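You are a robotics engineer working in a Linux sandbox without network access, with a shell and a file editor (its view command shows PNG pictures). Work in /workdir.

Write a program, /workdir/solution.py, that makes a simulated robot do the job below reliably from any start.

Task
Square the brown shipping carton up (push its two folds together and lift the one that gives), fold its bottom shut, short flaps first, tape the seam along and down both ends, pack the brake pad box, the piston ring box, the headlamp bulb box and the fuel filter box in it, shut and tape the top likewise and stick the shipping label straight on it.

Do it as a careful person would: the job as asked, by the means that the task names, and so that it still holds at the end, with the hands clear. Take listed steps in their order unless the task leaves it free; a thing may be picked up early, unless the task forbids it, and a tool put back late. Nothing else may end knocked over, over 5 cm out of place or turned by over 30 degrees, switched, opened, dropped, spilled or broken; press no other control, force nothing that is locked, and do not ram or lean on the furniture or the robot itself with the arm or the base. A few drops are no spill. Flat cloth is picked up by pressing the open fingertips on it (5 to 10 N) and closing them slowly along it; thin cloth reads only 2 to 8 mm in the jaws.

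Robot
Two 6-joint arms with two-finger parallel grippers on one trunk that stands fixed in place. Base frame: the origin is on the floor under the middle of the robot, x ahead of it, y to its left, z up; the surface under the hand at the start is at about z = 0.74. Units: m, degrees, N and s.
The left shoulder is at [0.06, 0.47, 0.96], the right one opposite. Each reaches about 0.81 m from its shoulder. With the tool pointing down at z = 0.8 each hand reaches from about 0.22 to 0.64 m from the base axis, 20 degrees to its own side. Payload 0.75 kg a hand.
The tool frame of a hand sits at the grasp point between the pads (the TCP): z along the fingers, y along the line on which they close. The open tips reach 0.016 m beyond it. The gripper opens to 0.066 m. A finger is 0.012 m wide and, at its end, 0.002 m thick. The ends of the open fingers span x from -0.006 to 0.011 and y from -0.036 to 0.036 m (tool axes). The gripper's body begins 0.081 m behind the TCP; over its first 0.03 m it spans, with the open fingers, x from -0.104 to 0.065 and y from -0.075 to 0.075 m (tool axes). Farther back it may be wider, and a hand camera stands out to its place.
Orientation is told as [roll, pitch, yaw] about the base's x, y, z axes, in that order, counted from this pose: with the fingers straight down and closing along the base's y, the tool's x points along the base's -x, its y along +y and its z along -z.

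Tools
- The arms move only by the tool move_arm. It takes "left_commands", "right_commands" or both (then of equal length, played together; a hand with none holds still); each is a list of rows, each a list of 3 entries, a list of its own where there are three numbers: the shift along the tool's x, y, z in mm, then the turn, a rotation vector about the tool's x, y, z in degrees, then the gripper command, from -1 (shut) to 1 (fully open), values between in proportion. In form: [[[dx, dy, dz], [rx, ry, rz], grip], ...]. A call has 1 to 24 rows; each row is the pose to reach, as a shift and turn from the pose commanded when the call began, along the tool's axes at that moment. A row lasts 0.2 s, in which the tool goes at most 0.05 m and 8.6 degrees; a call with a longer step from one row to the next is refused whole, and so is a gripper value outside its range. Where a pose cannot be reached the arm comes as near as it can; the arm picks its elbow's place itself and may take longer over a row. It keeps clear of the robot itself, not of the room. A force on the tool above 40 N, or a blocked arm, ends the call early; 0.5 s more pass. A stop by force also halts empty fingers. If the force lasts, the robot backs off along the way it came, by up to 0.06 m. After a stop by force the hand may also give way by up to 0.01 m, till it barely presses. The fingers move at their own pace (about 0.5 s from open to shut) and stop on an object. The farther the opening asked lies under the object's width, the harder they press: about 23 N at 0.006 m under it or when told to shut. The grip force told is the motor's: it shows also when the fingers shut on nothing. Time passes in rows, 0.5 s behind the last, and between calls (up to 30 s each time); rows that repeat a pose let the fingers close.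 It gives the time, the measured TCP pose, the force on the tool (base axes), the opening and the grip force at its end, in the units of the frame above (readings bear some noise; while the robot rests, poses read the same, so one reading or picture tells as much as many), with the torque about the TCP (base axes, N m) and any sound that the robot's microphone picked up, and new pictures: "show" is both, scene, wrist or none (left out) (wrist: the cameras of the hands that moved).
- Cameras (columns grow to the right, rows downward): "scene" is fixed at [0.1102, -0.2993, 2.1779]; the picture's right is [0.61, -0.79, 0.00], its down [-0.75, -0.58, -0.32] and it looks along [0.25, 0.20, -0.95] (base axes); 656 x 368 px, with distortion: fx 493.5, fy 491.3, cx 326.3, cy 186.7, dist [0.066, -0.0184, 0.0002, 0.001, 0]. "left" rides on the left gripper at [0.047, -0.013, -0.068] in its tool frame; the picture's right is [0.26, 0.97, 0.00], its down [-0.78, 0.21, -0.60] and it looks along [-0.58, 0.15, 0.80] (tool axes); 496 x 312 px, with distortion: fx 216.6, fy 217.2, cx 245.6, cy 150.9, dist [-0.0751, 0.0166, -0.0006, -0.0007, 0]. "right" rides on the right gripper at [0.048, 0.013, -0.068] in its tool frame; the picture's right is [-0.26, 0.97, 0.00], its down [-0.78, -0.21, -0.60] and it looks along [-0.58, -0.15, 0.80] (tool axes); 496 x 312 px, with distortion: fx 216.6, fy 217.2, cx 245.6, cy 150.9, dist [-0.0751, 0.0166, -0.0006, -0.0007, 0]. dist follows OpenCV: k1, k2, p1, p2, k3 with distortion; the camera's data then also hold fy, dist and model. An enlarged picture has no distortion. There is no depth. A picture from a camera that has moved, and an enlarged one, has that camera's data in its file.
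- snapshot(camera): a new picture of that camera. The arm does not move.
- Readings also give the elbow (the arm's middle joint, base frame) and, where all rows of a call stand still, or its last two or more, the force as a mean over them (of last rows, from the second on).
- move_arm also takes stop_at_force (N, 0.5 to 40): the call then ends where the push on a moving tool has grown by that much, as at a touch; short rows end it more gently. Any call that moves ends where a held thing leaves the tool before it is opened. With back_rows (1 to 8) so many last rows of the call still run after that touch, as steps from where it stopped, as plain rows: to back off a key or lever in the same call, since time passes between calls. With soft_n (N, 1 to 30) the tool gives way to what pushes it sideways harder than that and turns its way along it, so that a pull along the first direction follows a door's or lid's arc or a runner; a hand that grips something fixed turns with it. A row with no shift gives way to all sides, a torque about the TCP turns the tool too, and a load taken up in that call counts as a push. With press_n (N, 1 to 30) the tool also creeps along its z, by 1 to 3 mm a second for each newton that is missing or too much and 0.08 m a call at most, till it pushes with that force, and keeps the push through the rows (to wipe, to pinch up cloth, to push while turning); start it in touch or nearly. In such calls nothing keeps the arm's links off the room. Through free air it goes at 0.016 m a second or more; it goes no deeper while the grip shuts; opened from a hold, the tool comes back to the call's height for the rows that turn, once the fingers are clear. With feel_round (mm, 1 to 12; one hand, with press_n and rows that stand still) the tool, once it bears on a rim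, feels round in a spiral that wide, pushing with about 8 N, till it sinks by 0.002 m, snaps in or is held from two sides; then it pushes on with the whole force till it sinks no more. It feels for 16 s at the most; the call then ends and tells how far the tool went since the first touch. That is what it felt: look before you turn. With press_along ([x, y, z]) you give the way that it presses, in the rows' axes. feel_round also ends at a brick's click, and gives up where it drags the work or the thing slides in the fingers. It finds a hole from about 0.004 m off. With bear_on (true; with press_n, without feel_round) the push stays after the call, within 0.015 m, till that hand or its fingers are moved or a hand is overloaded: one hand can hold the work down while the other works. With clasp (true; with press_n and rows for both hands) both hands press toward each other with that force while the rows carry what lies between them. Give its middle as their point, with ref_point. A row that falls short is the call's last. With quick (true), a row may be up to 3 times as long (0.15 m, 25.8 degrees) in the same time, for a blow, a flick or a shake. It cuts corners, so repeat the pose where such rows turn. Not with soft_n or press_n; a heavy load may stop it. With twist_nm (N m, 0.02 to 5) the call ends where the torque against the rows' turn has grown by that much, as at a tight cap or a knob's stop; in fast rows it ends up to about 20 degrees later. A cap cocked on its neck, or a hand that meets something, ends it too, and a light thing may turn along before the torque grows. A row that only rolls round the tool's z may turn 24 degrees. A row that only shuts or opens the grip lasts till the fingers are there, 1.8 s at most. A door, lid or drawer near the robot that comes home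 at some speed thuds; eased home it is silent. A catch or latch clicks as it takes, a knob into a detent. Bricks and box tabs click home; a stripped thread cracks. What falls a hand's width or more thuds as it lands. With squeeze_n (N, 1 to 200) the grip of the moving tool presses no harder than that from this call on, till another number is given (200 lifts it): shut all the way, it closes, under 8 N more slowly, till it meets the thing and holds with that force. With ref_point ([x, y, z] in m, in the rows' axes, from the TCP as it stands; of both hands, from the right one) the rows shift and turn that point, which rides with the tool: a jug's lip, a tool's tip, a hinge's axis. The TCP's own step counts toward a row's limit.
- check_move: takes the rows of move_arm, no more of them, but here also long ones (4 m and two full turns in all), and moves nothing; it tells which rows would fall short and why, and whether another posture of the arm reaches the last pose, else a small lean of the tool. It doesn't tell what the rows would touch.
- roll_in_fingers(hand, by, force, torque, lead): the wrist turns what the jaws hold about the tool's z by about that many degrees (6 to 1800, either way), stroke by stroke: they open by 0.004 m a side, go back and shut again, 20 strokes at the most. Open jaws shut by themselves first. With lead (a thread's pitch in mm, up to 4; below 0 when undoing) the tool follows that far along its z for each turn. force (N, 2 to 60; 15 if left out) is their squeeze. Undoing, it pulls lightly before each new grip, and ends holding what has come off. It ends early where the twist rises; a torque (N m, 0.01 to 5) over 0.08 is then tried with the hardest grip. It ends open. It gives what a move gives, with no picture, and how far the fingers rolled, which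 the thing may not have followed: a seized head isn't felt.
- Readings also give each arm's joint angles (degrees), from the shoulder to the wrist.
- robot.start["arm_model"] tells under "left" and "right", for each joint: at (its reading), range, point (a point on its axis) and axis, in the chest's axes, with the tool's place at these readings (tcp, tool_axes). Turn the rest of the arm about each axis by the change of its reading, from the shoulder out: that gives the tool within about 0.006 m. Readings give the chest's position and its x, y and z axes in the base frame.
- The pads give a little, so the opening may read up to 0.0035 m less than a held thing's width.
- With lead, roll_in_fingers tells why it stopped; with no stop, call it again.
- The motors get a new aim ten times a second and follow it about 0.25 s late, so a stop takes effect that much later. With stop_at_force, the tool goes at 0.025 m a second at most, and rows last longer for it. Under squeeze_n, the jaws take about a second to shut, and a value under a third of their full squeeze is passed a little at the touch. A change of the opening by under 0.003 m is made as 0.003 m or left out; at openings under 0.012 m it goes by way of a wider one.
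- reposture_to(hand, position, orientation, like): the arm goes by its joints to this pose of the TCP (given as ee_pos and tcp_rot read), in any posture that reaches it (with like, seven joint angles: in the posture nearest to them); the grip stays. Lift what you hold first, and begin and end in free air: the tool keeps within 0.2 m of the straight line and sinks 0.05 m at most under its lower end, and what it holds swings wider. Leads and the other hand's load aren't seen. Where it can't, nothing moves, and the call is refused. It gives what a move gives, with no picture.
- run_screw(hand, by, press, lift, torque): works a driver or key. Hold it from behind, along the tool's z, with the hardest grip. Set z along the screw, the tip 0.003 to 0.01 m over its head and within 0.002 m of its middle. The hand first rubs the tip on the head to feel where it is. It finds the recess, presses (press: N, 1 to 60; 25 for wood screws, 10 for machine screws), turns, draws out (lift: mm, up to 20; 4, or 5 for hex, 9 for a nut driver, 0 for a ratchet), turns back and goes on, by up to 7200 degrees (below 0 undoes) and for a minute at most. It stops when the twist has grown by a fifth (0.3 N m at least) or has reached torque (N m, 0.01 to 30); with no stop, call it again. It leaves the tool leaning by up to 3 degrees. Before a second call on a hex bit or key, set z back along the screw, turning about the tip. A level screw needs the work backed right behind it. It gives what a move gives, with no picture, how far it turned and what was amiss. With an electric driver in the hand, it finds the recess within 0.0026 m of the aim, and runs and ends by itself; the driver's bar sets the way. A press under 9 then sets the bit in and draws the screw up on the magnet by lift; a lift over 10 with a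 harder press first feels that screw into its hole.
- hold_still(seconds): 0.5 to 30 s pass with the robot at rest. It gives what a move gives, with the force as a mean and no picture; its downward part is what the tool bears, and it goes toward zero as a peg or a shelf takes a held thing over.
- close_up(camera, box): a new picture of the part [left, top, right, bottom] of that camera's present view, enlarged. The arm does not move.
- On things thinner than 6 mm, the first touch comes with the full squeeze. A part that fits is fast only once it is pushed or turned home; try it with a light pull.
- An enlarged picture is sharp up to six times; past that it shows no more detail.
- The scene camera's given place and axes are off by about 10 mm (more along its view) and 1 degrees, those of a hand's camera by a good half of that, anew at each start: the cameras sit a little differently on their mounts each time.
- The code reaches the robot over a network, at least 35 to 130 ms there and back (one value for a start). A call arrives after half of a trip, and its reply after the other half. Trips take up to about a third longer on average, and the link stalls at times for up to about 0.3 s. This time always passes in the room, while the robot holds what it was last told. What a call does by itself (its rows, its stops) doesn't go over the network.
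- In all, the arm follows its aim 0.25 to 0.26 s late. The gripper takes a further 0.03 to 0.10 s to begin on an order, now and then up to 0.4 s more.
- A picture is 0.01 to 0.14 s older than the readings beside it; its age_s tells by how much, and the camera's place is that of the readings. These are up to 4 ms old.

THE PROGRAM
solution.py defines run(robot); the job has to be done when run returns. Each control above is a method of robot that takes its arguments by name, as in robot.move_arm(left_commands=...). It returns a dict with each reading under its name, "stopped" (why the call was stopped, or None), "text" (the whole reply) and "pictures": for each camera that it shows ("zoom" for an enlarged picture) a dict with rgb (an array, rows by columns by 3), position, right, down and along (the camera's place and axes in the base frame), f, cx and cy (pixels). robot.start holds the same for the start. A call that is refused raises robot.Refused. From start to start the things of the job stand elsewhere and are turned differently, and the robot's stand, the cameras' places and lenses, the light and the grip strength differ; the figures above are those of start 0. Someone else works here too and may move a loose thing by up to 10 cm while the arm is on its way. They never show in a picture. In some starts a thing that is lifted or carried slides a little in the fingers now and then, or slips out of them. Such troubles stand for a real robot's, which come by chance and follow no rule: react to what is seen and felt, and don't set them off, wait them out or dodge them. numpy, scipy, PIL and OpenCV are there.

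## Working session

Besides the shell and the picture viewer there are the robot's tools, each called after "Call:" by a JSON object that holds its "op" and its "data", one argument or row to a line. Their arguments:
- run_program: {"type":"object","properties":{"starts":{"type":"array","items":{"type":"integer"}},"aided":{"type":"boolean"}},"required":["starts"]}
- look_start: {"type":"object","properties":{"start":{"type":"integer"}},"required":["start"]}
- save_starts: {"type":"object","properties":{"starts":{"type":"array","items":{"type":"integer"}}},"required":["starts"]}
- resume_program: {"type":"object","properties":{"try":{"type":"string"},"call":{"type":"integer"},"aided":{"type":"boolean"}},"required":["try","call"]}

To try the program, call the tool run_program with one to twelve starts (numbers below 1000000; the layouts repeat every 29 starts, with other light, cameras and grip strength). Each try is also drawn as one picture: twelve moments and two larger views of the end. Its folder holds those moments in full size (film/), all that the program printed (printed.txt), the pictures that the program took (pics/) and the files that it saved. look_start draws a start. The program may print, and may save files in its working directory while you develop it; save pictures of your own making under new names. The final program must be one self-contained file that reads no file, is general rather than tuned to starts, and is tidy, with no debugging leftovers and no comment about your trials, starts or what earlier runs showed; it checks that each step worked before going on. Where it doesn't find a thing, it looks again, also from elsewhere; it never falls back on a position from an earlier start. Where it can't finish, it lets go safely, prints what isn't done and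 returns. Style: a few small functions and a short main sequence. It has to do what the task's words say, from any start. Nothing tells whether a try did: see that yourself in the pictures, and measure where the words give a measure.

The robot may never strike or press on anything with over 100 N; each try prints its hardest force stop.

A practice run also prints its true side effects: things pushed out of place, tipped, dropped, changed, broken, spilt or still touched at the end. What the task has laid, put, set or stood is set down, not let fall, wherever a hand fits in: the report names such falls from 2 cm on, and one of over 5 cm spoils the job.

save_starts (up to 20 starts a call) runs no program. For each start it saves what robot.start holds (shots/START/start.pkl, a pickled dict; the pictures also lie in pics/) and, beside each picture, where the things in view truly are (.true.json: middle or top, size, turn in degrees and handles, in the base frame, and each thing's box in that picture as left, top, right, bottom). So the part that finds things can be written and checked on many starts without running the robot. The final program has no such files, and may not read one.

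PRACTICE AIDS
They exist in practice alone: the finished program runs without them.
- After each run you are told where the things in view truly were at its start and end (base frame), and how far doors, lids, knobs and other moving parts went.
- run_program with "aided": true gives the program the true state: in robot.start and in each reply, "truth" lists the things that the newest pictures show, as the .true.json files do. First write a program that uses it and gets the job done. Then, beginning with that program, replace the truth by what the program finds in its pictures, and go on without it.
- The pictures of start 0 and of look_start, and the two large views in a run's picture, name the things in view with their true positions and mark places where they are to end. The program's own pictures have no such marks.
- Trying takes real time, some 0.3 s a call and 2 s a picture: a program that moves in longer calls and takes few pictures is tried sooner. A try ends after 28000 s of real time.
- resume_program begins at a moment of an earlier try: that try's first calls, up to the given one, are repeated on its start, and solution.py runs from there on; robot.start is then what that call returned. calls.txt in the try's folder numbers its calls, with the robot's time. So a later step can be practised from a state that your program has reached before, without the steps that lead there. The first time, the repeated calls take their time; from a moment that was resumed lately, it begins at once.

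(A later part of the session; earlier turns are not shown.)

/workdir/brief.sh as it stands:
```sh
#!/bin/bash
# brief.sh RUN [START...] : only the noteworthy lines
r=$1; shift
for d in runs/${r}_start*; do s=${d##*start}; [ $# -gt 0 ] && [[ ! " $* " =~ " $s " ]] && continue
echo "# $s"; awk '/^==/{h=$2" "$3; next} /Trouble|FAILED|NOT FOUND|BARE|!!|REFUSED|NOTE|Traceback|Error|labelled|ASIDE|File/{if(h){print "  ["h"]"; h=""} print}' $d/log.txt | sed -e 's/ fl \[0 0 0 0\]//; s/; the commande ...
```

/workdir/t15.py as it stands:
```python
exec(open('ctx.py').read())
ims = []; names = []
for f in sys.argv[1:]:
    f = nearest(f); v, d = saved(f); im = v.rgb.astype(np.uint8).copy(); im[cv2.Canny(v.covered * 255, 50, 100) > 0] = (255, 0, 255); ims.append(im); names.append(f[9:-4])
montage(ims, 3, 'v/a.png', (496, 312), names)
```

Call:
{"op": "run_program", "data": {
  "starts": [120,122,123,125,127,128,130,132,133,143],
  "aided": true
}}

```text
start 120: the program ran to its end; ended at 1711 s after 1041 calls; force stops 0; side effects: none; picture: runs/154_start120/film.png
truly, at the start (base frame, m): brake pad box middle [0.563, -0.405, 0.764], turned -174.0 degrees; brown shipping carton inside top [0.375, 0.075, 0.828], turned -90.0 degrees; piston ring box middle [0.546, -0.307, 0.76], turned -167.0 degrees; headlamp bulb box middle [0.416, -0.432, 0.769], turned -169.0 degrees; fuel filter box middle [0.398, -0.333, 0.768], turned -172.0 degrees; shipping label middle [0.505, 0.472, 0.824], turned -90.0 degrees; brown shipping carton left wall middle [0.42, 0.11, 0.749], turned to 2.0 degrees (shut 90.0, open 0.0); brown shipping carton left bottom flap middle [0.33, 0.11, 0.749], turned to 0.0 degrees (shut 90.0, open 0.0); brown shipping carton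 front bottom flap middle [0.326, 0.075, 0.742], turned to 0.0 degrees (shut 90.0, open 0.0); brown shipping carton left top flap middle [0.51, 0.11, 0.749], turned to 0.0 degrees (shut 90.0, open 0.0); brown shipping carton front top flap middle [0.514, 0.075, 0.742], turned to 0.0 degrees (shut 90.0, open 0.0); red tape gun middle [0.444, 0.325, 0.778], turned 0.0 degrees; brown shipping carton back wall middle [0.42, -0.095, 0.752], turned to 178.0 degrees (shut 90.0, open 0.0); brown shipping carton back bottom flap middle [0.326, -0.095, 0.752], turned to 0.0 degrees (shut 90.0, open 0.0); spares board middle [0.471, -0.371, 0.75], turned 100.0 degrees; tape board middle [0.445, 0.39, 0.75], turned -90.0 degrees
truly, at the end (base frame, m): brown shipping carton middle [0.436, -0.041, 0.792], turned -137.0 degrees; shipping label middle [0.352, 0.048, 0.846], turned 134.0 degrees; brown shipping carton front top flap middle [0.406, -0.01, 0.843], turned to 90.2 degrees (shut 90.0, open 0.0); brown shipping carton left top flap middle [0.432, 0.073, 0.839], turned to 90.5 degrees (shut 90.0, open 0.0); brown shipping carton right top flap middle [0.316, -0.033, 0.839], turned to 90.1 degrees (shut 90.0, open 0.0); brown shipping carton back top flap middle [0.342, 0.049, 0.844], turned to 89.4 degrees (shut 90.0, open 0.0); brown shipping carton left wall middle [0.462, 0.104, 0.792], turned to 87.8 degrees (shut 90.0, open 0.0); brown shipping carton right wall middle [0.285, -0.064, 0.792], turned to 87.8 degrees (shut 90.0, open 0.0); brown shipping carton back wall middle [0.312, 0.08, 0.792], turned to 92.2 degrees (shut 90.0, open 0.0); carton leaflet middle [0.77, -0.02, 0.873], turned -90.0 degrees; spares board middle [0.471, -0.371, 0.75], turned 100.0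 degrees; red tape gun middle [0.451, 0.327, 0.778], turned 3.0 degrees
truly, parts that move: brown shipping carton left wall turns from 90 (shut) to 0 (open) degrees: 2 at the start, 2 to 135 on the way, 87.8 at the end; brown shipping carton left bottom flap turns from 90 (shut) to 0 (open) degrees: 0 at the start, 0 to 152.1 on the way, 89.8 at the end; brown shipping carton front bottom flap turns from 90 (shut) to 0 (open) degrees: 0 at the start, -42.5 to 90.3 on the way, 90 at the end; brown shipping carton left top flap turns from 90 (shut) to 0 (open) degrees: 0 at the start, 0 to 151.8 on the way, 90.5 at the end; brown shipping carton front top flap turns from 90 (shut) to 0 (open) degrees: 0 at the start, -45.8 to 90.3 on the way, 90.2 at the end; brown shipping carton back wall turns from 90 (shut) to 0 (open) degrees: 178 at the start, 45 to 178 on the way, 92.2 at the end; brown shipping carton back bottom flap turns from 90 (shut) to 0 (open) degrees: 0 at the start, -43.1 to 90.3 on the way, 90 at the end; brown shipping carton back top flap turns from 90 (shut) to 0 (open) degrees: 0 at the start, -42.3 to 90.3 on the way, 89.4 at the end

start 122: the program ran to its end; ended at 1510 s after 974 calls; force stops 0; side effects: none; picture: runs/154_start122/film.png
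truly, at the start (base frame, m): brake pad box middle [0.515, -0.564, 0.764], turned 98.0 degrees; brown shipping carton inside top [0.43, 0.02, 0.828], turned -83.0 degrees; piston ring box middle [0.613, -0.544, 0.76], turned 105.0 degrees; headlamp bulb box middle [0.485, -0.417, 0.769], turned 103.0 degrees; fuel filter box middle [0.583, -0.397, 0.768], turned 100.0 degrees; shipping label middle [0.551, 0.421, 0.824], turned -91.0 degrees; brown shipping carton left bottom flap middle [0.381, 0.049, 0.749], turned to 0.0 degrees (shut 90.0, open 0.0); brown shipping carton front bottom flap middle [0.381, 0.013, 0.742], turned to 0.0 degrees (shut 90.0, open 0.0); brown shipping carton left wall middle [0.47, 0.06, 0.749], turned to 2.0 degrees (shut 90.0, open 0.0); brown shipping carton back bottom flap middle [0.403, -0.155, 0.752], turned to 0.0 degrees (shut 90.0, open 0.0); brown shipping carton back wall middle [0.496, -0.143, 0.752], turned to 178.0 degrees (shut 90.0, open 0.0); brown shipping carton left top flap middle [0.559, 0.072, 0.749], turned to 0.0 degrees (shut 90.0, open 0.0); brown shipping carton front top flap middle [0.568, 0.038, 0.742], turned to 0.0 degrees (shut 90.0, open 0.0); brown shipping carton back top flap middle [0.589, -0.131, 0.752], turned to 0.0 degrees (shut 90.0, open 0.0); spares board middle [0.547, -0.471, 0.75], turned 12.0 degrees; red tape gun middle [0.487, 0.275, 0.778], turned -1.0 degrees
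truly, at the end (base frame, m): brown shipping carton middle [0.442, -0.045, 0.792], turned -137.0 degrees; shipping label middle [0.361, 0.043, 0.845], turned 133.0 degrees; brown shipping carton left top flap middle [0.438, 0.069, 0.839], turned to 90.3 degrees (shut 90.0, open 0.0); brown shipping carton front top flap middle [0.412, -0.013, 0.843], turned to 90.2 degrees (shut 90.0, open 0.0); brown shipping carton back top flap middle [0.348, 0.046, 0.843], turned to 90.2 degrees (shut 90.0, open 0.0); brown shipping carton left wall middle [0.469, 0.1, 0.792], turned to 87.7 degrees (shut 90.0, open 0.0); brown shipping carton back wall middle [0.318, 0.077, 0.792], turned to 92.3 degrees (shut 90.0, open 0.0); brown shipping carton right top flap middle [0.322, -0.037, 0.839], turned to 90.1 degrees (shut 90.0, open 0.0); carton leaflet middle [0.824, -0.038, 0.873], turned -84.0 degrees; red tape gun middle [0.495, 0.274, 0.778], turned -2.0 degrees; brown shipping carton right wall middle [0.291, -0.067, 0.792], turned to 87.7 degrees (shut 90.0, open 0.0); brown shipping carton back bottom flap middle [0.348, 0.046, 0.742], turned to 90.0 degrees (shut 90.0, open 0.0); tape board middle [0.49, 0.34, 0.75], turned -91.0 degrees; spares board middle [0.547, -0.471, 0.75], turned 12.0 degrees; label feeder middle [0.577, 0.421, 0.786], turned -91.0 degrees
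truly, parts that move: brown shipping carton left bottom flap turns from 90 (shut) to 0 (open) degrees: 0 at the start, 0 to 152.1 on the way, 89.8 at the end; brown shipping carton front bottom flap turns from 90 (shut) to 0 (open) degrees: 0 at the start, -45.4 to 90.3 on the way, 90 at the end; brown shipping carton left wall turns from 90 (shut) to 0 (open) degrees: 2 at the start, 2 to 135 on the way, 87.7 at the end; brown shipping carton back bottom flap turns from 90 (shut) to 0 (open) degrees: 0 at the start, -42.7 to 90.3 on the way, 90 at the end; brown shipping carton back wall turns from 90 (shut) to 0 (open) degrees: 178 at the start, 45 to 178 on the way, 92.3 at the end; brown shipping carton left top flap turns from 90 (shut) to 0 (open) degrees: 0 at the start, 0 to 151.6 on the way, 90.3 at the end; brown shipping carton front top flap turns from 90 (shut) to 0 (open) degrees: 0 at the start, -44.5 to 90.3 on the way, 90.2 at the end; brown shipping carton back top flap turns from 90 (shut) to 0 (open) degrees: 0 at the start, -45.5 to 90.3 on the way, 90.2 at the end

start 123: the program ran to its end; ended at 1576 s after 978 calls; force stops 0; side effects: none; picture: runs/154_start123/film.png
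truly, at the start (base frame, m): brake pad box middle [0.405, -0.365, 0.764], turned -7.0 degrees; brown shipping carton inside top [0.393, -0.004, 0.828], turned -99.0 degrees; piston ring box middle [0.4, -0.465, 0.76], turned 0.0 degrees; headlamp bulb box middle [0.554, -0.373, 0.769], turned -2.0 degrees; fuel filter box middle [0.549, -0.473, 0.768], turned -5.0 degrees; shipping label middle [0.533, 0.414, 0.824], turned -89.0 degrees; brown shipping carton right wall middle [0.404, -0.213, 0.745], turned to 2.0 degrees (shut 90.0, open 0.0); brown shipping carton back wall middle [0.409, -0.178, 0.752], turned to 178.0 degrees (shut 90.0, open 0.0); brown shipping carton right top flap middle [0.492, -0.228, 0.745], turned to -0.0 degrees (shut 90.0, open 0.0); brown shipping carton back top flap middle [0.502, -0.194, 0.752], turned to 0.0 degrees (shut 90.0, open 0.0); brown shipping carton right bottom flap middle [0.315, -0.199, 0.745], turned to -0.0 degrees (shut 90.0, open 0.0); brown shipping carton back bottom flap middle [0.317, -0.163, 0.752], turned to 0.0 degrees (shut 90.0, open 0.0); spares board middle [0.487, -0.42, 0.75], turned -93.0 degrees; brown shipping carton left bottom flap middle [0.354, 0.038, 0.749], turned to 0.0 degrees (shut 90.0, open 0.0); brown shipping carton front bottom flap middle [0.344, 0.004, 0.742], turned to 0.0 degrees (shut 90.0, open 0.0); brown shipping carton left wall middle [0.442, 0.024, 0.749], turned to 2.0 degrees (shut 90.0, open 0.0)
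truly, at the end (base frame, m): brown shipping carton middle [0.439, -0.055, 0.792], turned -137.0 degrees; shipping label middle [0.357, 0.034, 0.846], turned 133.0 degrees; brown shipping carton left top flap middle [0.436, 0.059, 0.839], turned to 90.4 degrees (shut 90.0, open 0.0); brown shipping carton back top flap middle [0.346, 0.036, 0.843], turned to 90.1 degrees (shut 90.0, open 0.0); brown shipping carton front top flap middle [0.41, -0.024, 0.843], turned to 90.2 degrees (shut 90.0, open 0.0); brown shipping carton left wall middle [0.467, 0.089, 0.792], turned to 87.8 degrees (shut 90.0, open 0.0); brown shipping carton back wall middle [0.316, 0.067, 0.792], turned to 92.2 degrees (shut 90.0, open 0.0); brown shipping carton right top flap middle [0.319, -0.047, 0.839], turned to 90.2 degrees (shut 90.0, open 0.0); red tape gun middle [0.478, 0.266, 0.778], turned 1.0 degrees; tape board middle [0.474, 0.331, 0.75], turned -89.0 degrees; brown shipping carton right wall middle [0.289, -0.077, 0.792], turned to 87.8 degrees (shut 90.0, open 0.0); label feeder middle [0.559, 0.414, 0.786], turned -89.0 degrees
truly, parts that move: brown shipping carton right wall turns from 90 (shut) to 0 (open) degrees: 2 at the start, 2 to 135 on the way, 87.8 at the end; brown shipping carton back wall turns from 90 (shut) to 0 (open) degrees: 178 at the start, 45 to 178 on the way, 92.2 at the end; brown shipping carton right top flap turns from 90 (shut) to 0 (open) degrees: -0 at the start, -5.7 to 151.2 on the way, 90.2 at the end; brown shipping carton back top flap turns from 90 (shut) to 0 (open) degrees: 0 at the start, -45.6 to 90.3 on the way, 90.1 at the end; brown shipping carton right bottom flap turns from 90 (shut) to 0 (open) degrees: -0 at the start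, -6 to 151.6 on the way, 89.8 at the end; brown shipping carton back bottom flap turns from 90 (shut) to 0 (open) degrees: 0 at the start, -43.2 to 90.3 on the way, 90 at the end; brown shipping carton left bottom flap turns from 90 (shut) to 0 (open) degrees: 0 at the start, 0 to 152.1 on the way, 89.8 at the end; brown shipping carton front bottom flap turns from 90 (shut) to 0 (open) degrees: 0 at the start, -46.7 to 90.3 on the way, 90 at the end

start 125: the program ran to its end; ended at 1877 s after 1109 calls; force stops 0; side effects: none; picture: runs/154_start125/film.png
truly, at the start (base frame, m): brown shipping carton middle [0.434, 0.062, 0.742], turned -78.0 degrees; brake pad box middle [0.636, -0.421, 0.764], turned -156.0 degrees; brown shipping carton inside top [0.391, 0.052, 0.828], turned -78.0 degrees; piston ring box middle [0.589, -0.333, 0.76], turned -149.0 degrees; headlamp bulb box middle [0.504, -0.493, 0.769], turned -151.0 degrees; fuel filter box middle [0.457, -0.405, 0.768], turned -154.0 degrees; shipping label middle [0.526, 0.463, 0.824], turned -93.0 degrees; brown shipping carton left bottom flap middle [0.339, 0.077, 0.749], turned to 0.0 degrees (shut 90.0, open 0.0); brown shipping carton front bottom flap middle [0.343, 0.042, 0.742], turned to 0.0 degrees (shut 90.0, open 0.0); brown shipping carton left wall middle [0.427, 0.096, 0.749], turned to 2.0 degrees (shut 90.0, open 0.0); brown shipping carton left top flap middle [0.515, 0.115, 0.749], turned to 0.0 degrees (shut 90.0, open 0.0); brown shipping carton back bottom flap middle [0.378, -0.124, 0.752], turned to 0.0 degrees (shut 90.0, open 0.0); brown shipping carton front top flap middle [0.526, 0.081, 0.742], turned to 0.0 degrees (shut 90.0, open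 0.0); brown shipping carton back wall middle [0.47, -0.105, 0.752], turned to 178.0 degrees (shut 90.0, open 0.0); red tape gun middle [0.457, 0.32, 0.778], turned -3.0 degrees; brown shipping carton back top flap middle [0.562, -0.085, 0.752], turned to 0.0 degrees (shut 90.0, open 0.0)
truly, at the end (base frame, m): brown shipping carton middle [0.434, -0.051, 0.792], turned -136.0 degrees; shipping label middle [0.344, 0.035, 0.846], turned 133.0 degrees; brown shipping carton front top flap middle [0.404, -0.02, 0.843], turned to 90.2 degrees (shut 90.0, open 0.0); brown shipping carton back top flap middle [0.339, 0.038, 0.843], turned to 89.6 degrees (shut 90.0, open 0.0); brown shipping carton left top flap middle [0.429, 0.062, 0.839], turned to 90.6 degrees (shut 90.0, open 0.0); brown shipping carton right top flap middle [0.314, -0.045, 0.839], turned to 90.2 degrees (shut 90.0, open 0.0); brown shipping carton back wall middle [0.309, 0.069, 0.792], turned to 92.2 degrees (shut 90.0, open 0.0); brown shipping carton left wall middle [0.459, 0.094, 0.792], turned to 87.8 degrees (shut 90.0, open 0.0); brown shipping carton right wall middle [0.284, -0.076, 0.792], turned to 87.8 degrees (shut 90.0, open 0.0); red tape gun middle [0.463, 0.313, 0.778], turned -3.0 degrees
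truly, parts that move: brown shipping carton left bottom flap turns from 90 (shut) to 0 (open) degrees: 0 at the start, 0 to 152.5 on the way, 89.8 at the end; brown shipping carton front bottom flap turns from 90 (shut) to 0 (open) degrees: 0 at the start, -43.6 to 90.3 on the way, 90 at the end; brown shipping carton left wall turns from 90 (shut) to 0 (open) degrees: 2 at the start, 2 to 135 on the way, 87.8 at the end; brown shipping carton left top flap turns from 90 (shut) to 0 (open) degrees: 0 at the start, 0 to 151.8 on the way, 90.6 at the end; brown shipping carton back bottom flap turns from 90 (shut) to 0 (open) degrees: 0 at the start, -46.3 to 90.3 on the way, 90 at the end; brown shipping carton front top flap turns from 90 (shut) to 0 (open) degrees: 0 at the start, -45.8 to 90.3 on the way, 90.2 at the end; brown shipping carton back wall turns from 90 (shut) to 0 (open) degrees: 178 at the start, 45 to 178 on the way, 92.2 at the end; brown shipping carton back top flap turns from 90 (shut) to 0 (open) degrees: 0 at the start, -46.2 to 90.3 on the way, 89.6 at the end

start 127: the program ran to its end; ended at 734 s after 438 calls; force stops 4, the hardest at 44 N; side effects: none; picture: runs/154_start127/film.png
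truly, at the start (base frame, m): brake pad box middle [0.664, -0.362, 0.764], turned -178.0 degrees; brown shipping carton inside top [0.387, 0.086, 0.828], turned -85.0 degrees; piston ring box middle [0.653, -0.263, 0.76], turned -171.0 degrees; headlamp bulb box middle [0.515, -0.378, 0.769], turned -173.0 degrees; fuel filter box middle [0.504, -0.279, 0.768], turned -176.0 degrees; shipping label middle [0.505, 0.572, 0.824], turned -90.0 degrees; brown shipping carton left bottom flap middle [0.339, 0.117, 0.749], turned to 0.0 degrees (shut 90.0, open 0.0); brown shipping carton front bottom flap middle [0.338, 0.081, 0.742], turned to 0.0 degrees (shut 90.0, open 0.0); brown shipping carton left wall middle [0.428, 0.125, 0.749], turned to 2.0 degrees (shut 90.0, open 0.0); orange work t-shirt middle [0.482, -0.693, 0.788], its own corners (two of the hem, then the upper outer ends) [[0.481, -0.565, 0.754], [0.507, -0.701, 0.746], [0.36, -0.59, 0.745], [0.547, -0.614, 0.745]], the middle of its top edge [0.453, -0.822, 0.749], 13% lying open; brown shipping carton left top flap middle [0.518, 0.133, 0.749], turned to 0.0 degrees (shut 90.0, open 0.0); laundry basket middle [0.465, -0.695, 0.782], turned -90.0 degrees; brown shipping carton front top flap middle [0.525, 0.099, 0.742], turned to 0.0 degrees (shut 90.0, open 0.0); brown shipping carton back bottom flap middle [0.354, -0.088, 0.752], turned to 0.0 degrees (shut 90.0, open 0.0); brown shipping carton back wall middle [0.447, -0.079, 0.752], turned to 178.0 degrees (shut 90.0, open 0.0); brown shipping carton back top flap middle [0.541, -0.071, 0.752], turned to 0.0 degrees (shut 90.0, open 0.0)
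truly, at the end (base frame, m): brown shipping carton middle [0.429, 0.085, 0.742], turned -85.0 degrees; brake pad box middle [0.664, -0.362, 0.764], turned -178.0 degrees; brown shipping carton inside top [0.384, 0.08, 0.828], turned -85.0 degrees; piston ring box middle [0.653, -0.263, 0.76], turned -171.0 degrees; headlamp bulb box middle [0.515, -0.378, 0.769], turned -173.0 degrees; fuel filter box middle [0.504, -0.279, 0.768], turned -176.0 degrees; shipping label middle [0.505, 0.572, 0.824], turned -90.0 degrees; brown shipping carton left wall middle [0.426, 0.12, 0.749], turned to 2.0 degrees (shut 90.0, open 0.0); red tape gun middle [0.444, 0.425, 0.778], turned 0.0 degrees; brown shipping carton left bottom flap middle [0.336, 0.111, 0.749], turned to 0.0 degrees (shut 90.0, open 0.0); brown shipping carton left top flap middle [0.515, 0.128, 0.749], turned to 0.0 degrees (shut 90.0, open 0.0); brown shipping carton front bottom flap middle [0.335, 0.076, 0.742], turned to 0.1 degrees (shut 90.0, open 0.0); brown shipping carton front top flap middle [0.522, 0.093, 0.742], turned to 0.0 degrees (shut 90.0, open 0.0); tape board middle [0.445, 0.49, 0.75], turned -90.0 degrees; label feeder middle [0.531, 0.572, 0.786], turned -90.0 degrees; brown shipping carton back wall middle [0.444, -0.085, 0.752], turned to 178.0 degrees (shut 90.0, open 0.0)
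truly, parts that move: brown shipping carton left bottom flap turns from 90 (shut) to 0 (open) degrees: 0 at the start, 0 to 0 on the way, 0 at the end; brown shipping carton front bottom flap turns from 90 (shut) to 0 (open) degrees: 0 at the start, 0 to 0.1 on the way, 0.1 at the end; brown shipping carton left wall turns from 90 (shut) to 0 (open) degrees: 2 at the start, 2 to 2 on the way, 2 at the end; brown shipping carton left top flap turns from 90 (shut) to 0 (open) degrees: 0 at the start, 0 to 0 on the way, 0 at the end; brown shipping carton front top flap turns from 90 (shut) to 0 (open) degrees: 0 at the start, 0 to 0 on the way, 0 at the end; brown shipping carton back bottom flap turns from 90 (shut) to 0 (open) degrees: 0 at the start, 0 to 0 on the way, 0 at the end; brown shipping carton back wall turns from 90 (shut) to 0 (open) degrees: 178 at the start, 178 to 178 on the way, 178 at the end; brown shipping carton back top flap turns from 90 (shut) to 0 (open) degrees: 0 at the start, 0 to 0 on the way, 0 at the end

start 128: the program ran to its end; ended at 1864 s after 1005 calls; force stops 0; side effects: none; picture: runs/154_start128/film.png
truly, at the start (base frame, m): brake pad box middle [0.524, -0.424, 0.764], turned 167.0 degrees; brown shipping carton inside top [0.389, 0.097, 0.828], turned -81.0 degrees; piston ring box middle [0.54, -0.325, 0.76], turned 174.0 degrees; headlamp bulb box middle [0.376, -0.4, 0.769], turned 172.0 degrees; fuel filter box middle [0.392, -0.301, 0.768], turned 169.0 degrees; shipping label middle [0.504, 0.503, 0.824], turned -92.0 degrees; brown shipping carton left bottom flap middle [0.339, 0.125, 0.749], turned to 0.0 degrees (shut 90.0, open 0.0); brown shipping carton front bottom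 flap middle [0.341, 0.09, 0.742], turned to 0.0 degrees (shut 90.0, open 0.0); brown shipping carton left wall middle [0.428, 0.139, 0.749], turned to 2.0 degrees (shut 90.0, open 0.0); brown shipping carton right bottom flap middle [0.377, -0.112, 0.745], turned to -0.0 degrees (shut 90.0, open 0.0); brown shipping carton back bottom flap middle [0.368, -0.078, 0.752], turned to 0.0 degrees (shut 90.0, open 0.0); brown shipping carton right wall middle [0.466, -0.098, 0.745], turned to 2.0 degrees (shut 90.0, open 0.0); brown shipping carton left top flap middle [0.517, 0.153, 0.749], turned to 0.0 degrees (shut 90.0, open 0.0); brown shipping carton back wall middle [0.46, -0.063, 0.752], turned to 178.0 degrees (shut 90.0, open 0.0); brown shipping carton front top flap middle [0.526, 0.119, 0.742], turned to 0.0 degrees (shut 90.0, open 0.0); spares board middle [0.448, -0.361, 0.75], turned 81.0 degrees
truly, at the end (base frame, m): brown shipping carton middle [0.439, -0.053, 0.792], turned -138.0 degrees; shipping label middle [0.357, 0.04, 0.845], turned 131.0 degrees; brown shipping carton left top flap middle [0.438, 0.061, 0.839], turned to 90.5 degrees (shut 90.0, open 0.0); brown shipping carton back top flap middle [0.347, 0.04, 0.843], turned to 90.1 degrees (shut 90.0, open 0.0); brown shipping carton front top flap middle [0.41, -0.021, 0.843], turned to 90.2 degrees (shut 90.0, open 0.0); brown shipping carton left wall middle [0.469, 0.091, 0.792], turned to 87.8 degrees (shut 90.0, open 0.0); brown shipping carton back wall middle [0.318, 0.072, 0.792], turned to 92.2 degrees (shut 90.0, open 0.0); brown shipping carton right top flap middle [0.319, -0.042, 0.839], turned to 90.4 degrees (shut 90.0, open 0.0); red tape gun middle [0.449, 0.358,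 0.778], turned 0.0 degrees; orange work t-shirt middle [0.483, -0.743, 0.787], its own corners (two of the hem, then the upper outer ends) [[0.482, -0.614, 0.754], [0.507, -0.751, 0.746], [0.36, -0.64, 0.745], [0.547, -0.664, 0.745]], the middle of its top edge [0.453, -0.872, 0.749], 13% lying open; laundry basket middle [0.465, -0.745, 0.782], turned -90.0 degrees; brown shipping carton front bottom flap middle [0.41, -0.021, 0.742], turned to 90.0 degrees (shut 90.0, open 0.0); brown shipping carton right wall middle [0.288, -0.072, 0.792], turned to 87.8 degrees (shut 90.0, open 0.0); tape board middle [0.442, 0.423, 0.75], turned -92.0 degrees
truly, parts that move: brown shipping carton left bottom flap turns from 90 (shut) to 0 (open) degrees: 0 at the start, 0 to 152.1 on the way, 89.8 at the end; brown shipping carton front bottom flap turns from 90 (shut) to 0 (open) degrees: 0 at the start, -44.2 to 90.3 on the way, 90 at the end; brown shipping carton left wall turns from 90 (shut) to 0 (open) degrees: 2 at the start, 2 to 135 on the way, 87.8 at the end; brown shipping carton right bottom flap turns from 90 (shut) to 0 (open) degrees: -0 at the start, -5.9 to 152.4 on the way, 89.8 at the end; brown shipping carton back bottom flap turns from 90 (shut) to 0 (open) degrees: 0 at the start, -44.2 to 90.3 on the way, 90 at the end; brown shipping carton right wall turns from 90 (shut) to 0 (open) degrees: 2 at the start, 2 to 135 on the way, 87.8 at the end; brown shipping carton left top flap turns from 90 (shut) to 0 (open) degrees: 0 at the start, 0 to 151.8 on the way, 90.5 at the end; brown shipping carton back wall turns from 90 (shut) to 0 (open) degrees: 178 at the start, 45 to 178 on the way, 92.2 at the end

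start 130: the program ran to its end; ended at 1543 s after 973 calls; force stops 0; side effects: none; picture: runs/154_start130/film.png
truly, at the start (base frame, m): brake pad box middle [0.339, -0.423, 0.764], turned 15.0 degrees; brown shipping carton inside top [0.361, -0.004, 0.828], turned -77.0 degrees; piston ring box middle [0.37, -0.517, 0.76], turned 22.0 degrees; headlamp bulb box middle [0.481, -0.375, 0.769], turned 19.0 degrees; fuel filter box middle [0.513, -0.47, 0.768], turned 17.0 degrees; shipping label middle [0.51, 0.419, 0.824], turned -87.0 degrees; brown shipping carton left wall middle [0.396, 0.04, 0.749], turned to 2.0 degrees (shut 90.0, open 0.0); brown shipping carton left bottom flap middle [0.309, 0.019, 0.749], turned to 0.0 degrees (shut 90.0, open 0.0); brown shipping carton front bottom flap middle [0.313, -0.016, 0.742], turned to 0.0 degrees (shut 90.0, open 0.0); brown shipping carton left top flap middle [0.484, 0.061, 0.749], turned to 0.0 degrees (shut 90.0, open 0.0); brown shipping carton front top flap middle [0.496, 0.028, 0.742], turned to 0.0 degrees (shut 90.0, open 0.0); red tape gun middle [0.455, 0.27, 0.778], turned 3.0 degrees; brown shipping carton back wall middle [0.444, -0.159, 0.752], turned to 178.0 degrees (shut 90.0, open 0.0); brown shipping carton back bottom flap middle [0.352, -0.181, 0.752], turned to 0.0 degrees (shut 90.0, open 0.0); spares board middle [0.435, -0.443, 0.75], turned -71.0 degrees; brown shipping carton back top flap middle [0.535, -0.138, 0.752], turned to 0.0 degrees (shut 90.0, open 0.0)
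truly, at the end (base frame, m): brown shipping carton middle [0.428, -0.053, 0.792], turned -137.0 degrees; shipping label middle [0.343, 0.036, 0.846], turned 132.0 degrees; brown shipping carton front top flap middle [0.399, -0.022, 0.843], turned to 90.2 degrees (shut 90.0, open 0.0); brown shipping carton left top flap middle [0.426, 0.061, 0.839], turned to 90.7 degrees (shut 90.0, open 0.0); brown shipping carton back top flap middle [0.336, 0.038, 0.843], turned to 90.1 degrees (shut 90.0, open 0.0); carton leaflet middle [0.812, -0.165, 0.873], turned -98.0 degrees; brown shipping carton left wall middle [0.457, 0.091, 0.792], turned to 87.8 degrees (shut 90.0, open 0.0); brown shipping carton right top flap middle [0.308, -0.044, 0.839], turned to 90.3 degrees (shut 90.0, open 0.0); brown shipping carton back wall middle [0.306, 0.07, 0.792], turned to 92.2 degrees (shut 90.0, open 0.0); red tape gun middle [0.464, 0.271, 0.778], turned 3.0 degrees; brown shipping carton right wall middle [0.278, -0.074, 0.792], turned to 87.8 degrees (shut 90.0, open 0.0); tape board middle [0.454, 0.335, 0.75], turned -87.0 degrees; spares board middle [0.435, -0.443, 0.75], turned -72.0 degrees; label feeder middle [0.536, 0.42, 0.786], turned -87.0 degrees
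truly, parts that move: brown shipping carton left wall turns from 90 (shut) to 0 (open) degrees: 2 at the start, 2 to 135 on the way, 87.8 at the end; brown shipping carton left bottom flap turns from 90 (shut) to 0 (open) degrees: 0 at the start, 0 to 151.9 on the way, 89.8 at the end; brown shipping carton front bottom flap turns from 90 (shut) to 0 (open) degrees: 0 at the start, -46.2 to 90.3 on the way, 90 at the end; brown shipping carton left top flap turns from 90 (shut) to 0 (open) degrees: 0 at the start, 0 to 152 on the way, 90.7 at the end; brown shipping carton front top flap turns from 90 (shut) to 0 (open) degrees: 0 at the start, -46.5 to 90.3 on the way, 90.2 at the end; brown shipping carton back wall turns from 90 (shut) to 0 (open) degrees: 178 at the start, 45 to 178 on the way, 92.2 at the end; brown shipping carton back bottom flap turns from 90 (shut) to 0 (open) degrees: 0 at the start, -41.3 to 90.3 on the way, 90 at the end; brown shipping carton back top flap turns from 90 (shut) to 0 (open) degrees: 0 at the start, -43.4 to 90.3 on the way, 90.1 at the end

start 132: the program ran to its end; ended at 1766 s after 1091 calls; force stops 0; side effects: none; picture: runs/154_start132/film.png
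truly, at the start (base frame, m): brake pad box middle [0.452, -0.417, 0.764], turned 99.0 degrees; brown shipping carton inside top [0.327, 0.12, 0.828], turned -79.0 degrees; piston ring box middle [0.549, -0.394, 0.76], turned 106.0 degrees; headlamp bulb box middle [0.417, -0.271, 0.769], turned 104.0 degrees; fuel filter box middle [0.515, -0.248, 0.768], turned 101.0 degrees; shipping label middle [0.514, 0.558, 0.824], turned -86.0 degrees; brown shipping carton left wall middle [0.364, 0.163, 0.749], turned to 2.0 degrees (shut 90.0, open 0.0); brown shipping carton left bottom flap middle [0.276, 0.146, 0.749], turned to 0.0 degrees (shut 90.0, open 0.0); brown shipping carton front bottom flap middle [0.279, 0.11, 0.742], turned to 0.0 degrees (shut 90.0, open 0.0); brown shipping carton left top flap middle [0.453, 0.179, 0.749], turned to 0.0 degrees (shut 90.0, open 0.0); brown shipping carton front top flap middle [0.463, 0.146, 0.742], turned to 0.0 degrees (shut 90.0, open 0.0); brown shipping carton back bottom flap middle [0.311, -0.056, 0.752], turned to 0.0 degrees (shut 90.0, open 0.0); brown shipping carton back wall middle [0.403, -0.039, 0.752], turned to 178.0 degrees (shut 90.0, open 0.0); spares board middle [0.481, -0.322, 0.75], turned 13.0 degrees; brown shipping carton back top flap middle [0.495, -0.021, 0.752], turned to 0.0 degrees (shut 90.0, open 0.0); red tape gun middle [0.462, 0.407, 0.778], turned 4.0 degrees
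truly, at the end (base frame, m): brown shipping carton middle [0.442, -0.052, 0.792], turned -135.0 degrees; shipping label middle [0.355, 0.037, 0.846], turned 135.0 degrees; brown shipping carton front top flap middle [0.412, -0.021, 0.843], turned to 90.2 degrees (shut 90.0, open 0.0); brown shipping carton left top flap middle [0.436, 0.062, 0.839], turned to 90.5 degrees (shut 90.0, open 0.0); brown shipping carton right top flap middle [0.322, -0.047, 0.839], turned to 90.1 degrees (shut 90.0, open 0.0); brown shipping carton back top flap middle [0.346, 0.037, 0.843], turned to 90.1 degrees (shut 90.0, open 0.0); brown shipping carton left wall middle [0.465, 0.094, 0.792], turned to 87.8 degrees (shut 90.0, open 0.0); brown shipping carton right wall middle [0.293, -0.078, 0.792], turned to 87.8 degrees (shut 90.0, open 0.0); brown shipping carton back wall middle [0.316, 0.067, 0.792], turned to 92.2 degrees (shut 90.0, open 0.0); spares board middle [0.481, -0.323, 0.75], turned 13.0 degrees; carton leaflet middle [0.807, 0.093, 0.873], turned -80.0 degrees
truly, parts that move: brown shipping carton left wall turns from 90 (shut) to 0 (open) degrees: 2 at the start, 2 to 135 on the way, 87.8 at the end; brown shipping carton left bottom flap turns from 90 (shut) to 0 (open) degrees: 0 at the start, 0 to 152.3 on the way, 89.8 at the end; brown shipping carton front bottom flap turns from 90 (shut) to 0 (open) degrees: 0 at the start, -42 to 90.3 on the way, 90 at the end; brown shipping carton left top flap turns from 90 (shut) to 0 (open) degrees: 0 at the start, 0 to 151.9 on the way, 90.5 at the end; brown shipping carton front top flap turns from 90 (shut) to 0 (open) degrees: 0 at the start, -46.9 to 90.3 on the way, 90.2 at the end; brown shipping carton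 back bottom flap turns from 90 (shut) to 0 (open) degrees: 0 at the start, -46.4 to 90.3 on the way, 90 at the end; brown shipping carton back wall turns from 90 (shut) to 0 (open) degrees: 178 at the start, 45 to 178 on the way, 92.2 at the end; brown shipping carton back top flap turns from 90 (shut) to 0 (open) degrees: 0 at the start, -44 to 90.3 on the way, 90.1 at the end

start 133: the program ran to its end; ended at 920 s after 553 calls; force stops 0; side effects: none; picture: runs/154_start133/film.png
truly, at the start (base frame, m): brake pad box middle [0.406, -0.43, 0.764], turned 56.0 degrees; brown shipping carton inside top [0.426, 0.155, 0.828], turned -94.0 degrees; piston ring box middle [0.492, -0.48, 0.76], turned 63.0 degrees; headlamp bulb box middle [0.481, -0.3, 0.769], turned 61.0 degrees; fuel filter box middle [0.568, -0.35, 0.768], turned 58.0 degrees; shipping label middle [0.539, 0.524, 0.824], turned -90.0 degrees; brown shipping carton left bottom flap middle [0.383, 0.193, 0.749], turned to 0.0 degrees (shut 90.0, open 0.0); brown shipping carton front bottom flap middle [0.377, 0.159, 0.742], turned to 0.0 degrees (shut 90.0, open 0.0); brown shipping carton left wall middle [0.473, 0.187, 0.749], turned to 2.0 degrees (shut 90.0, open 0.0); brown shipping carton back bottom flap middle [0.364, -0.011, 0.752], turned to 0.0 degrees (shut 90.0, open 0.0); brown shipping carton back wall middle [0.458, -0.018, 0.752], turned to 178.0 degrees (shut 90.0, open 0.0); brown shipping carton left top flap middle [0.562, 0.18, 0.749], turned to 0.0 degrees (shut 90.0, open 0.0); brown shipping carton front top flap middle [0.564, 0.145, 0.742], turned to 0.0 degrees (shut 90.0, open 0.0); red tape gun middle [0.477, 0.377, 0.778], turned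 0.0 degrees; brown shipping carton back top flap middle [0.551, -0.024, 0.752], turned to 0.0 degrees (shut 90.0, open 0.0); spares board middle [0.492, -0.381, 0.75], turned -30.0 degrees
truly, at the end (base frame, m): brown shipping carton middle [0.446, -0.044, 0.792], turned -136.0 degrees; brake pad box middle [0.41, -0.017, 0.762], turned -135.0 degrees; brown shipping carton inside top [0.386, 0.019, 0.748], turned -136.0 degrees; piston ring box middle [0.492, -0.48, 0.76], turned 63.0 degrees; headlamp bulb box middle [0.481, -0.3, 0.769], turned 61.0 degrees; fuel filter box middle [0.568, -0.35, 0.768], turned 58.0 degrees; shipping label middle [0.539, 0.524, 0.824], turned -90.0 degrees; brown shipping carton front top flap middle [0.458, -0.057, 0.882], turned to -24.1 degrees (shut 90.0, open 0.0); brown shipping carton right top flap middle [0.296, -0.068, 0.882], turned to 0.1 degrees (shut 90.0, open 0.0); spares board middle [0.492, -0.381, 0.75], turned -30.0 degrees; brown shipping carton right wall middle [0.295, -0.067, 0.792], turned to 87.8 degrees (shut 90.0, open 0.0); brown shipping carton back top flap middle [0.31, 0.09, 0.883], turned to -24.0 degrees (shut 90.0, open 0.0); brown shipping carton right bottom flap middle [0.326, -0.037, 0.745], turned to 89.7 degrees (shut 90.0, open 0.0); brown shipping carton front bottom flap middle [0.416, -0.013, 0.742], turned to 90.0 degrees (shut 90.0, open 0.0); brown shipping carton left top flap middle [0.472, 0.1, 0.882], turned to 0.0 degrees (shut 90.0, open 0.0); brown shipping carton back bottom flap middle [0.351, 0.046, 0.742], turned to 90.0 degrees (shut 90.0, open 0.0)
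truly, parts that move: brown shipping carton left bottom flap turns from 90 (shut) to 0 (open) degrees: 0 at the start, 0 to 152.1 on the way, 89.7 at the end; brown shipping carton front bottom flap turns from 90 (shut) to 0 (open) degrees: 0 at the start, -44.3 to 90.3 on the way, 90 at the end; brown shipping carton left wall turns from 90 (shut) to 0 (open) degrees: 2 at the start, 2 to 135 on the way, 87.8 at the end; brown shipping carton back bottom flap turns from 90 (shut) to 0 (open) degrees: 0 at the start, -47.3 to 90.3 on the way, 90 at the end; brown shipping carton back wall turns from 90 (shut) to 0 (open) degrees: 178 at the start, 45 to 178 on the way, 92.2 at the end; brown shipping carton left top flap turns from 90 (shut) to 0 (open) degrees: 0 at the start, 0 to 0 on the way, 0 at the end; brown shipping carton front top flap turns from 90 (shut) to 0 (open) degrees: 0 at the start, -46.2 to 3.4 on the way, -24.1 at the end; brown shipping carton back top flap turns from 90 (shut) to 0 (open) degrees: 0 at the start, -46.2 to 1.7 on the way, -24 at the end

start 143: the program ran to its end; ended at 1511 s after 963 calls; force stops 0; side effects: none; picture: runs/154_start143/film.png
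truly, at the start (base frame, m): brake pad box middle [0.511, -0.203, 0.764], turned -38.0 degrees; brown shipping carton inside top [0.438, 0.194, 0.828], turned -90.0 degrees; piston ring box middle [0.455, -0.285, 0.76], turned -31.0 degrees; headlamp bulb box middle [0.635, -0.288, 0.769], turned -34.0 degrees; fuel filter box middle [0.578, -0.37, 0.768], turned -36.0 degrees; shipping label middle [0.605, 0.572, 0.824], turned -90.0 degrees; brown shipping carton front bottom flap middle [0.388, 0.195, 0.742], turned to 0.0 degrees (shut 90.0, open 0.0); brown shipping carton left bottom flap middle [0.392, 0.23, 0.749], turned to 0.0 degrees (shut 90.0, open 0.0); brown shipping carton back bottom flap middle [0.387, 0.025, 0.752], turned to 0.0 degrees (shut 90.0, open 0.0); brown shipping carton back wall middle [0.481, 0.024, 0.752], turned to 178.0 degrees (shut 90.0, open 0.0); brown shipping carton left wall middle [0.482, 0.229, 0.749], turned to 2.0 degrees (shut 90.0, open 0.0); brown shipping carton back top flap middle [0.575, 0.024, 0.752], turned to 0.0 degrees (shut 90.0, open 0.0); brown shipping carton left top flap middle [0.572, 0.229, 0.749], turned to 0.0 degrees (shut 90.0, open 0.0); brown shipping carton front top flap middle [0.576, 0.193, 0.742], turned to 0.0 degrees (shut 90.0, open 0.0); spares board middle [0.553, -0.292, 0.75], turned -124.0 degrees
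truly, at the end (base frame, m): brown shipping carton middle [0.494, -0.011, 0.792], turned -128.0 degrees; shipping label middle [0.397, 0.065, 0.845], turned 141.0 degrees
truly, parts that move: brown shipping carton front bottom flap turns from 90 (shut) to 0 (open) degrees: 0 at the start, -46.8 to 90.3 on the way, 90 at the end; brown shipping carton left bottom flap turns from 90 (shut) to 0 (open) degrees: 0 at the start, 0 to 151.9 on the way, 89.8 at the end; brown shipping carton back bottom flap turns from 90 (shut) to 0 (open) degrees: 0 at the start, -44.3 to 90.3 on the way, 90.1 at the end; brown shipping carton back wall turns from 90 (shut) to 0 (open) degrees: 178 at the start, 45 to 178 on the way, 92.1 at the end; brown shipping carton left wall turns from 90 (shut) to 0 (open) degrees: 2 at the start, 2 to 135 on the way, 87.9 at the end; brown shipping carton back top flap turns from 90 (shut) to 0 (open) degrees: 0 at the start, -45.4 to 90.3 on the way, 90.3 at the end; brown shipping carton left top flap turns from 90 (shut) to 0 (open) degrees: 0 at the start, 0 to 151.7 on the way, 90.3 at the end; brown shipping carton front top flap turns from 90 (shut) to 0 (open) degrees: 0 at the start, -43.3 to 90.3 on the way, 90.2 at the end
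```

```bash
cd /workdir && W=190 N=24 ./brief.sh 154 | grep -v "labelled False\|put_label_on"; grep -H "pad \[" runs/154_*/log.txt runs/153_*/log.txt | sed -e 's/runs.//; s/.log.txt://; s/  */ /g; s/\[ /[/g'
```

```text
# 120
 [5 shut_and_tape]
 held [-1 -3 23] f5 [0 -3 24] ASIDE+18 f7 [-1 6 18] f5 [-3 -3 17] f7
 [11 shut_and_tape]
 BARE tape [47 46 45 42 40 35] [48 46 45] [57 59 61 61 61 60] [4 52 55]
 labelled True LABEL [4 35 53] yaw 1 tilt 1
# 122
 labelled True LABEL [4 33 52] yaw -0 tilt 0
# 123
 [11 shut_and_tape]
 held [6 2 -10] ASIDE-13 f5 [6 1 -9] f7 [6 12 0] f8 [4 8 2] f5.5
 labelled True LABEL [4 35 53] yaw -0 tilt 0
# 125
 [11 shut_and_tape]
 held [4 1 -9] ASIDE-13 f5 [4 -1 -11] ASIDE-13 f3 [6 12 -3] ASIDE-13 f5 [1 -2 9] f5.5
 BARE tape [58 58 58 58 59 60] [3 3 18] [59 61 61 62 61 61] [56 56 57]
 held [6 3 -7] ASIDE-3 f7
 labelled True LABEL [-2 38 53] yaw -1 tilt 0
# 127
 [1 square_up]
 NOTE 94 stopped in row 5 (left hand): the force on the tool passed its limit at 40 N (the readings are from after the stop)
 NOTE 99 stopped in row 3 (left hand): the force on the tool passed its limit at 41 N (the readings are from after the stop)
 NOTE 100 stopped in row 13 (left hand): the force on the tool passed its limit at 44 N (the readings are from after the stop)
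T: square the carton up: stopped in row 13 (left hand): the force on the tool passed its limit at 44 N (the readings are from after the stop)
 NOTE 116 stopped in row 3 (left hand): the force on the tool passed its limit at 40 N (the readings are from after the stop)
T: square the carton up: no room for a finger beside a fold
T: square the carton up: no room for a finger beside a fold
T: square the carton up: no room for a finger beside a fold
T: square the carton up: no room for a finger beside a fold
T: square the carton up: no room for a finger beside a fold
T: square the carton up: no room for a finger beside a fold
T: square the carton up: no room for a finger beside a fold
T: square the carton up: no room for a finger beside a fold
T: square the carton up: no room for a finger beside a fold
FAILED could not square the carton up
# 128
 labelled True LABEL [4 37 52] yaw -1 tilt 0
# 130
 [1 square_up]
T: square the carton up: the folds did not give
 111 (0.441,-0.085) az 101 sh 97 lying fl [1 2 -1 0] m 37 !! TRUE (0.440,-0.073) az 102 sh 90 lying fl [0 1 0 0]
 labelled True LABEL [1 37 53] yaw -1 tilt 0
# 132
 [1 square_up]
T: square the carton up: the folds did not give
T: square the carton up: the folds did not give
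T: square the carton up: a fingertip slipped off its fold
T: square the carton up: a fingertip slipped off its fold
T: square the carton up: the folds did not give
T: square the carton up: the folds did not give
 224 (0.440,0.011) az 95 sh 107 lying m 43 !! TRUE (0.437,0.033) az 95 sh 89 lying fl [0 1 0 0]
 labelled True LABEL [3 38 53] yaw 0 tilt 0
# 133
 [1 square_up]
 98 (0.443,0.013) az 85 sh 75 lying fl [0 0 -1 0] m 39 !! TRUE (0.444,-0.010) az 84 sh 89 lying
 [2 stand_up]
 106 (0.441,0.004) az 85 sh 81 lying fl [1 2 -3 0] m 41 !! TRUE (0.444,-0.010) az 84 sh 89 lying
 [9 pack]
 553 brake pad box NOT FOUND [4, 4, 3, 3]
FAILED the brake pad box was not found
# 143
 [1 square_up]
 96 (0.441,0.052) az 93 sh 77 lying fl [0 6 0 0] m 19 !! TRUE (0.442,0.039) az 93 sh 89 lying fl [0 1 0 0]
 [2 stand_up]
 104 (0.441,0.045) az 93 sh 82 lying fl [0 6 0 1] m 21 !! TRUE (0.442,0.039) az 93 sh 89 lying fl [0 1 0 0]
 [10 fold_short_flaps]
 NOTE 696 right hand out of reach, approached as far as the arm can: row 3 (row 3: joint 6 at its end (1 is at the shoulder); short by 0.011 m and 1.0 degrees)
 NOTE 699 right hand out of reach, approached as far as the arm can: row 2 (row 2: the arm can't take that pose from this posture; short by 0.006 m and 1.0 degrees)
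 labelled True LABEL [-1 36 52] yaw -1 tilt 0
154_start120 pad [1 -55 -31] y5 ring [-5 57 -36] y-1 t3 bulb [-1 1 -26] y0 filter [1 -1 13] y-90
154_start122 pad [1 -56 -31] y4 ring [-5 58 -37] y-0 t3 bulb [0 1 -26] y-0 filter [1 2 13] y90
154_start123 pad [4 -59 -31] y0 ring [5 57 -36] y-1 t3 bulb [1 1 -26] y0 filter [2 2 13] y-90
154_start125 pad [-1 -58 -31] y0 ring [-4 57 -37] y0 t3 bulb [-2 -2 -26] y-1 filter [-2 0 13] y89
154_start128 pad [0 -59 -31] y-0 ring [-4 57 -37] y-0 t3 bulb [-4 2 -28] y1 t3 filter [-1 2 11] y90 t3
154_start130 pad [6 -59 -31] y-0 ring [4 57 -37] y-0 t3 bulb [0 1 -26] y1 filter [1 2 13] y90
154_start132 pad [0 -58 -31] y2 ring [-1 58 -35] y-0 bulb [-2 0 -26] y-0 filter [-2 -3 13] y90
154_start143 pad [6 -59 -31] y0 ring [5 57 -36] y-1 t3 bulb [-2 0 -26] y0 filter [1 1 13] y-90
153_start118 pad [3 -59 -31] y0 t1 ring [4 58 -35] y0 t3 bulb [0 1 -25] y-1 t1 filter [1 -1 14] y-90 t1
153_start124 pad [5 -59 -31] y0 ring [5 58 -36] y0 t3 bulb [-3 -2 -26] y0 filter [3 1 13] y89
```

```bash
cd /workdir && export OMP_NUM_THREADS=1 && head -22 runs/154_start127/log.txt | cut -c1-170; tail -8 runs/154_start133/log.txt | cut -c1-200; ls runs/154_start133/05*.pkl; python3 t15.py 154_start133/536 154_start133/541 154_start133/545 154_start133/549 154_start133/553 154_start127/110
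```

```text
== 0 survey 0 t=0
  3 (0.458,0.002) az 95 sh 2 lying fl [0 0 0 0] m 26 
  64 tape gun [361 402] 0 m 28 err [11 -6  0] 0
  66 spares board [ 582 -326] 6 m 23 err [ 8 -4 -1] 0
   offsets [-0.  -0.7  0.1  1.2 -1.7  2.3] [ 0.4 -0.2  0.4 -3.6 -0.6 -1.3]
== 1 square_up 66 t=155
  68 (0.447,-0.001) az 95 sh 2 lying fl [0 0 0 0] m 34 
   NOTE 94 stopped in row 5 (left hand): the force on the tool passed its limit at 40 N (the readings are from after the stop); the commanded pose is now the measured one
   NOTE 99 stopped in row 3 (left hand): the force on the tool passed its limit at 41 N (the readings are from after the stop); the commanded pose is now the measured one
   NOTE 100 stopped in row 13 (left hand): the force on the tool passed its limit at 44 N (the readings are from after the stop); the commanded pose is now the measured o
Trouble in trying to square the carton up: stopped in row 13 (left hand): the force on the tool passed its limit at 44 N (the readings are from after the stop); the comma
   NOTE 116 stopped in row 3 (left hand): the force on the tool passed its limit at 40 N (the readings are from after the stop); the commanded pose is now the measured on
Trouble in trying to square the carton up: no room for a finger beside a fold
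Trouble in trying to square the carton up: no room for a finger beside a fold
Trouble in trying to square the carton up: no room for a finger beside a fold
Trouble in trying to square the carton up: no room for a finger beside a fold
Trouble in trying to square the carton up: no room for a finger beside a fold
Trouble in trying to square the carton up: no room for a finger beside a fold
Trouble in trying to square the carton up: no room for a finger beside a fold
Trouble in trying to square the carton up: no room for a finger beside a fold
Trouble in trying to square the carton up: no room for a finger beside a fold
  438 (0.444,-0.006) az 95 sh 1 lying fl [ 0 -6  1  1] m 37 
  457 (0.388,0.015) az 43 sh 92 based fl [ 1 -1 -3  0] m 39 
== 8 spread 457 t=776
  480 (0.380,0.018) az 44 sh 92 based fl [  2  -1 -25 -24] m 60 
== 9 pack 480 t=818
  490 brake pad box [ 404 -426] 56 m 6 err [-2  4  0] 0
  553 brake pad box NOT FOUND [4, 4, 3, 3]
FAILED the brake pad box was not found
== end call 553 t 919.8
runs/154_start133/0503_pack_scene.pkl
runs/154_start133/0512_pack_scene.pkl
runs/154_start133/0517_pack_right.pkl
runs/154_start133/0521_pack_right.pkl
runs/154_start133/0525_pack_right.pkl
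runs/154_start133/0529_pack_right.pkl
runs/154_start133/0533_pack_right.pkl
runs/154_start133/0537_pack_right.pkl
runs/154_start133/0541_pack_right.pkl
runs/154_start133/0545_pack_right.pkl
runs/154_start133/0549_pack_right.pkl
runs/154_start133/0553_pack_right.pkl
```

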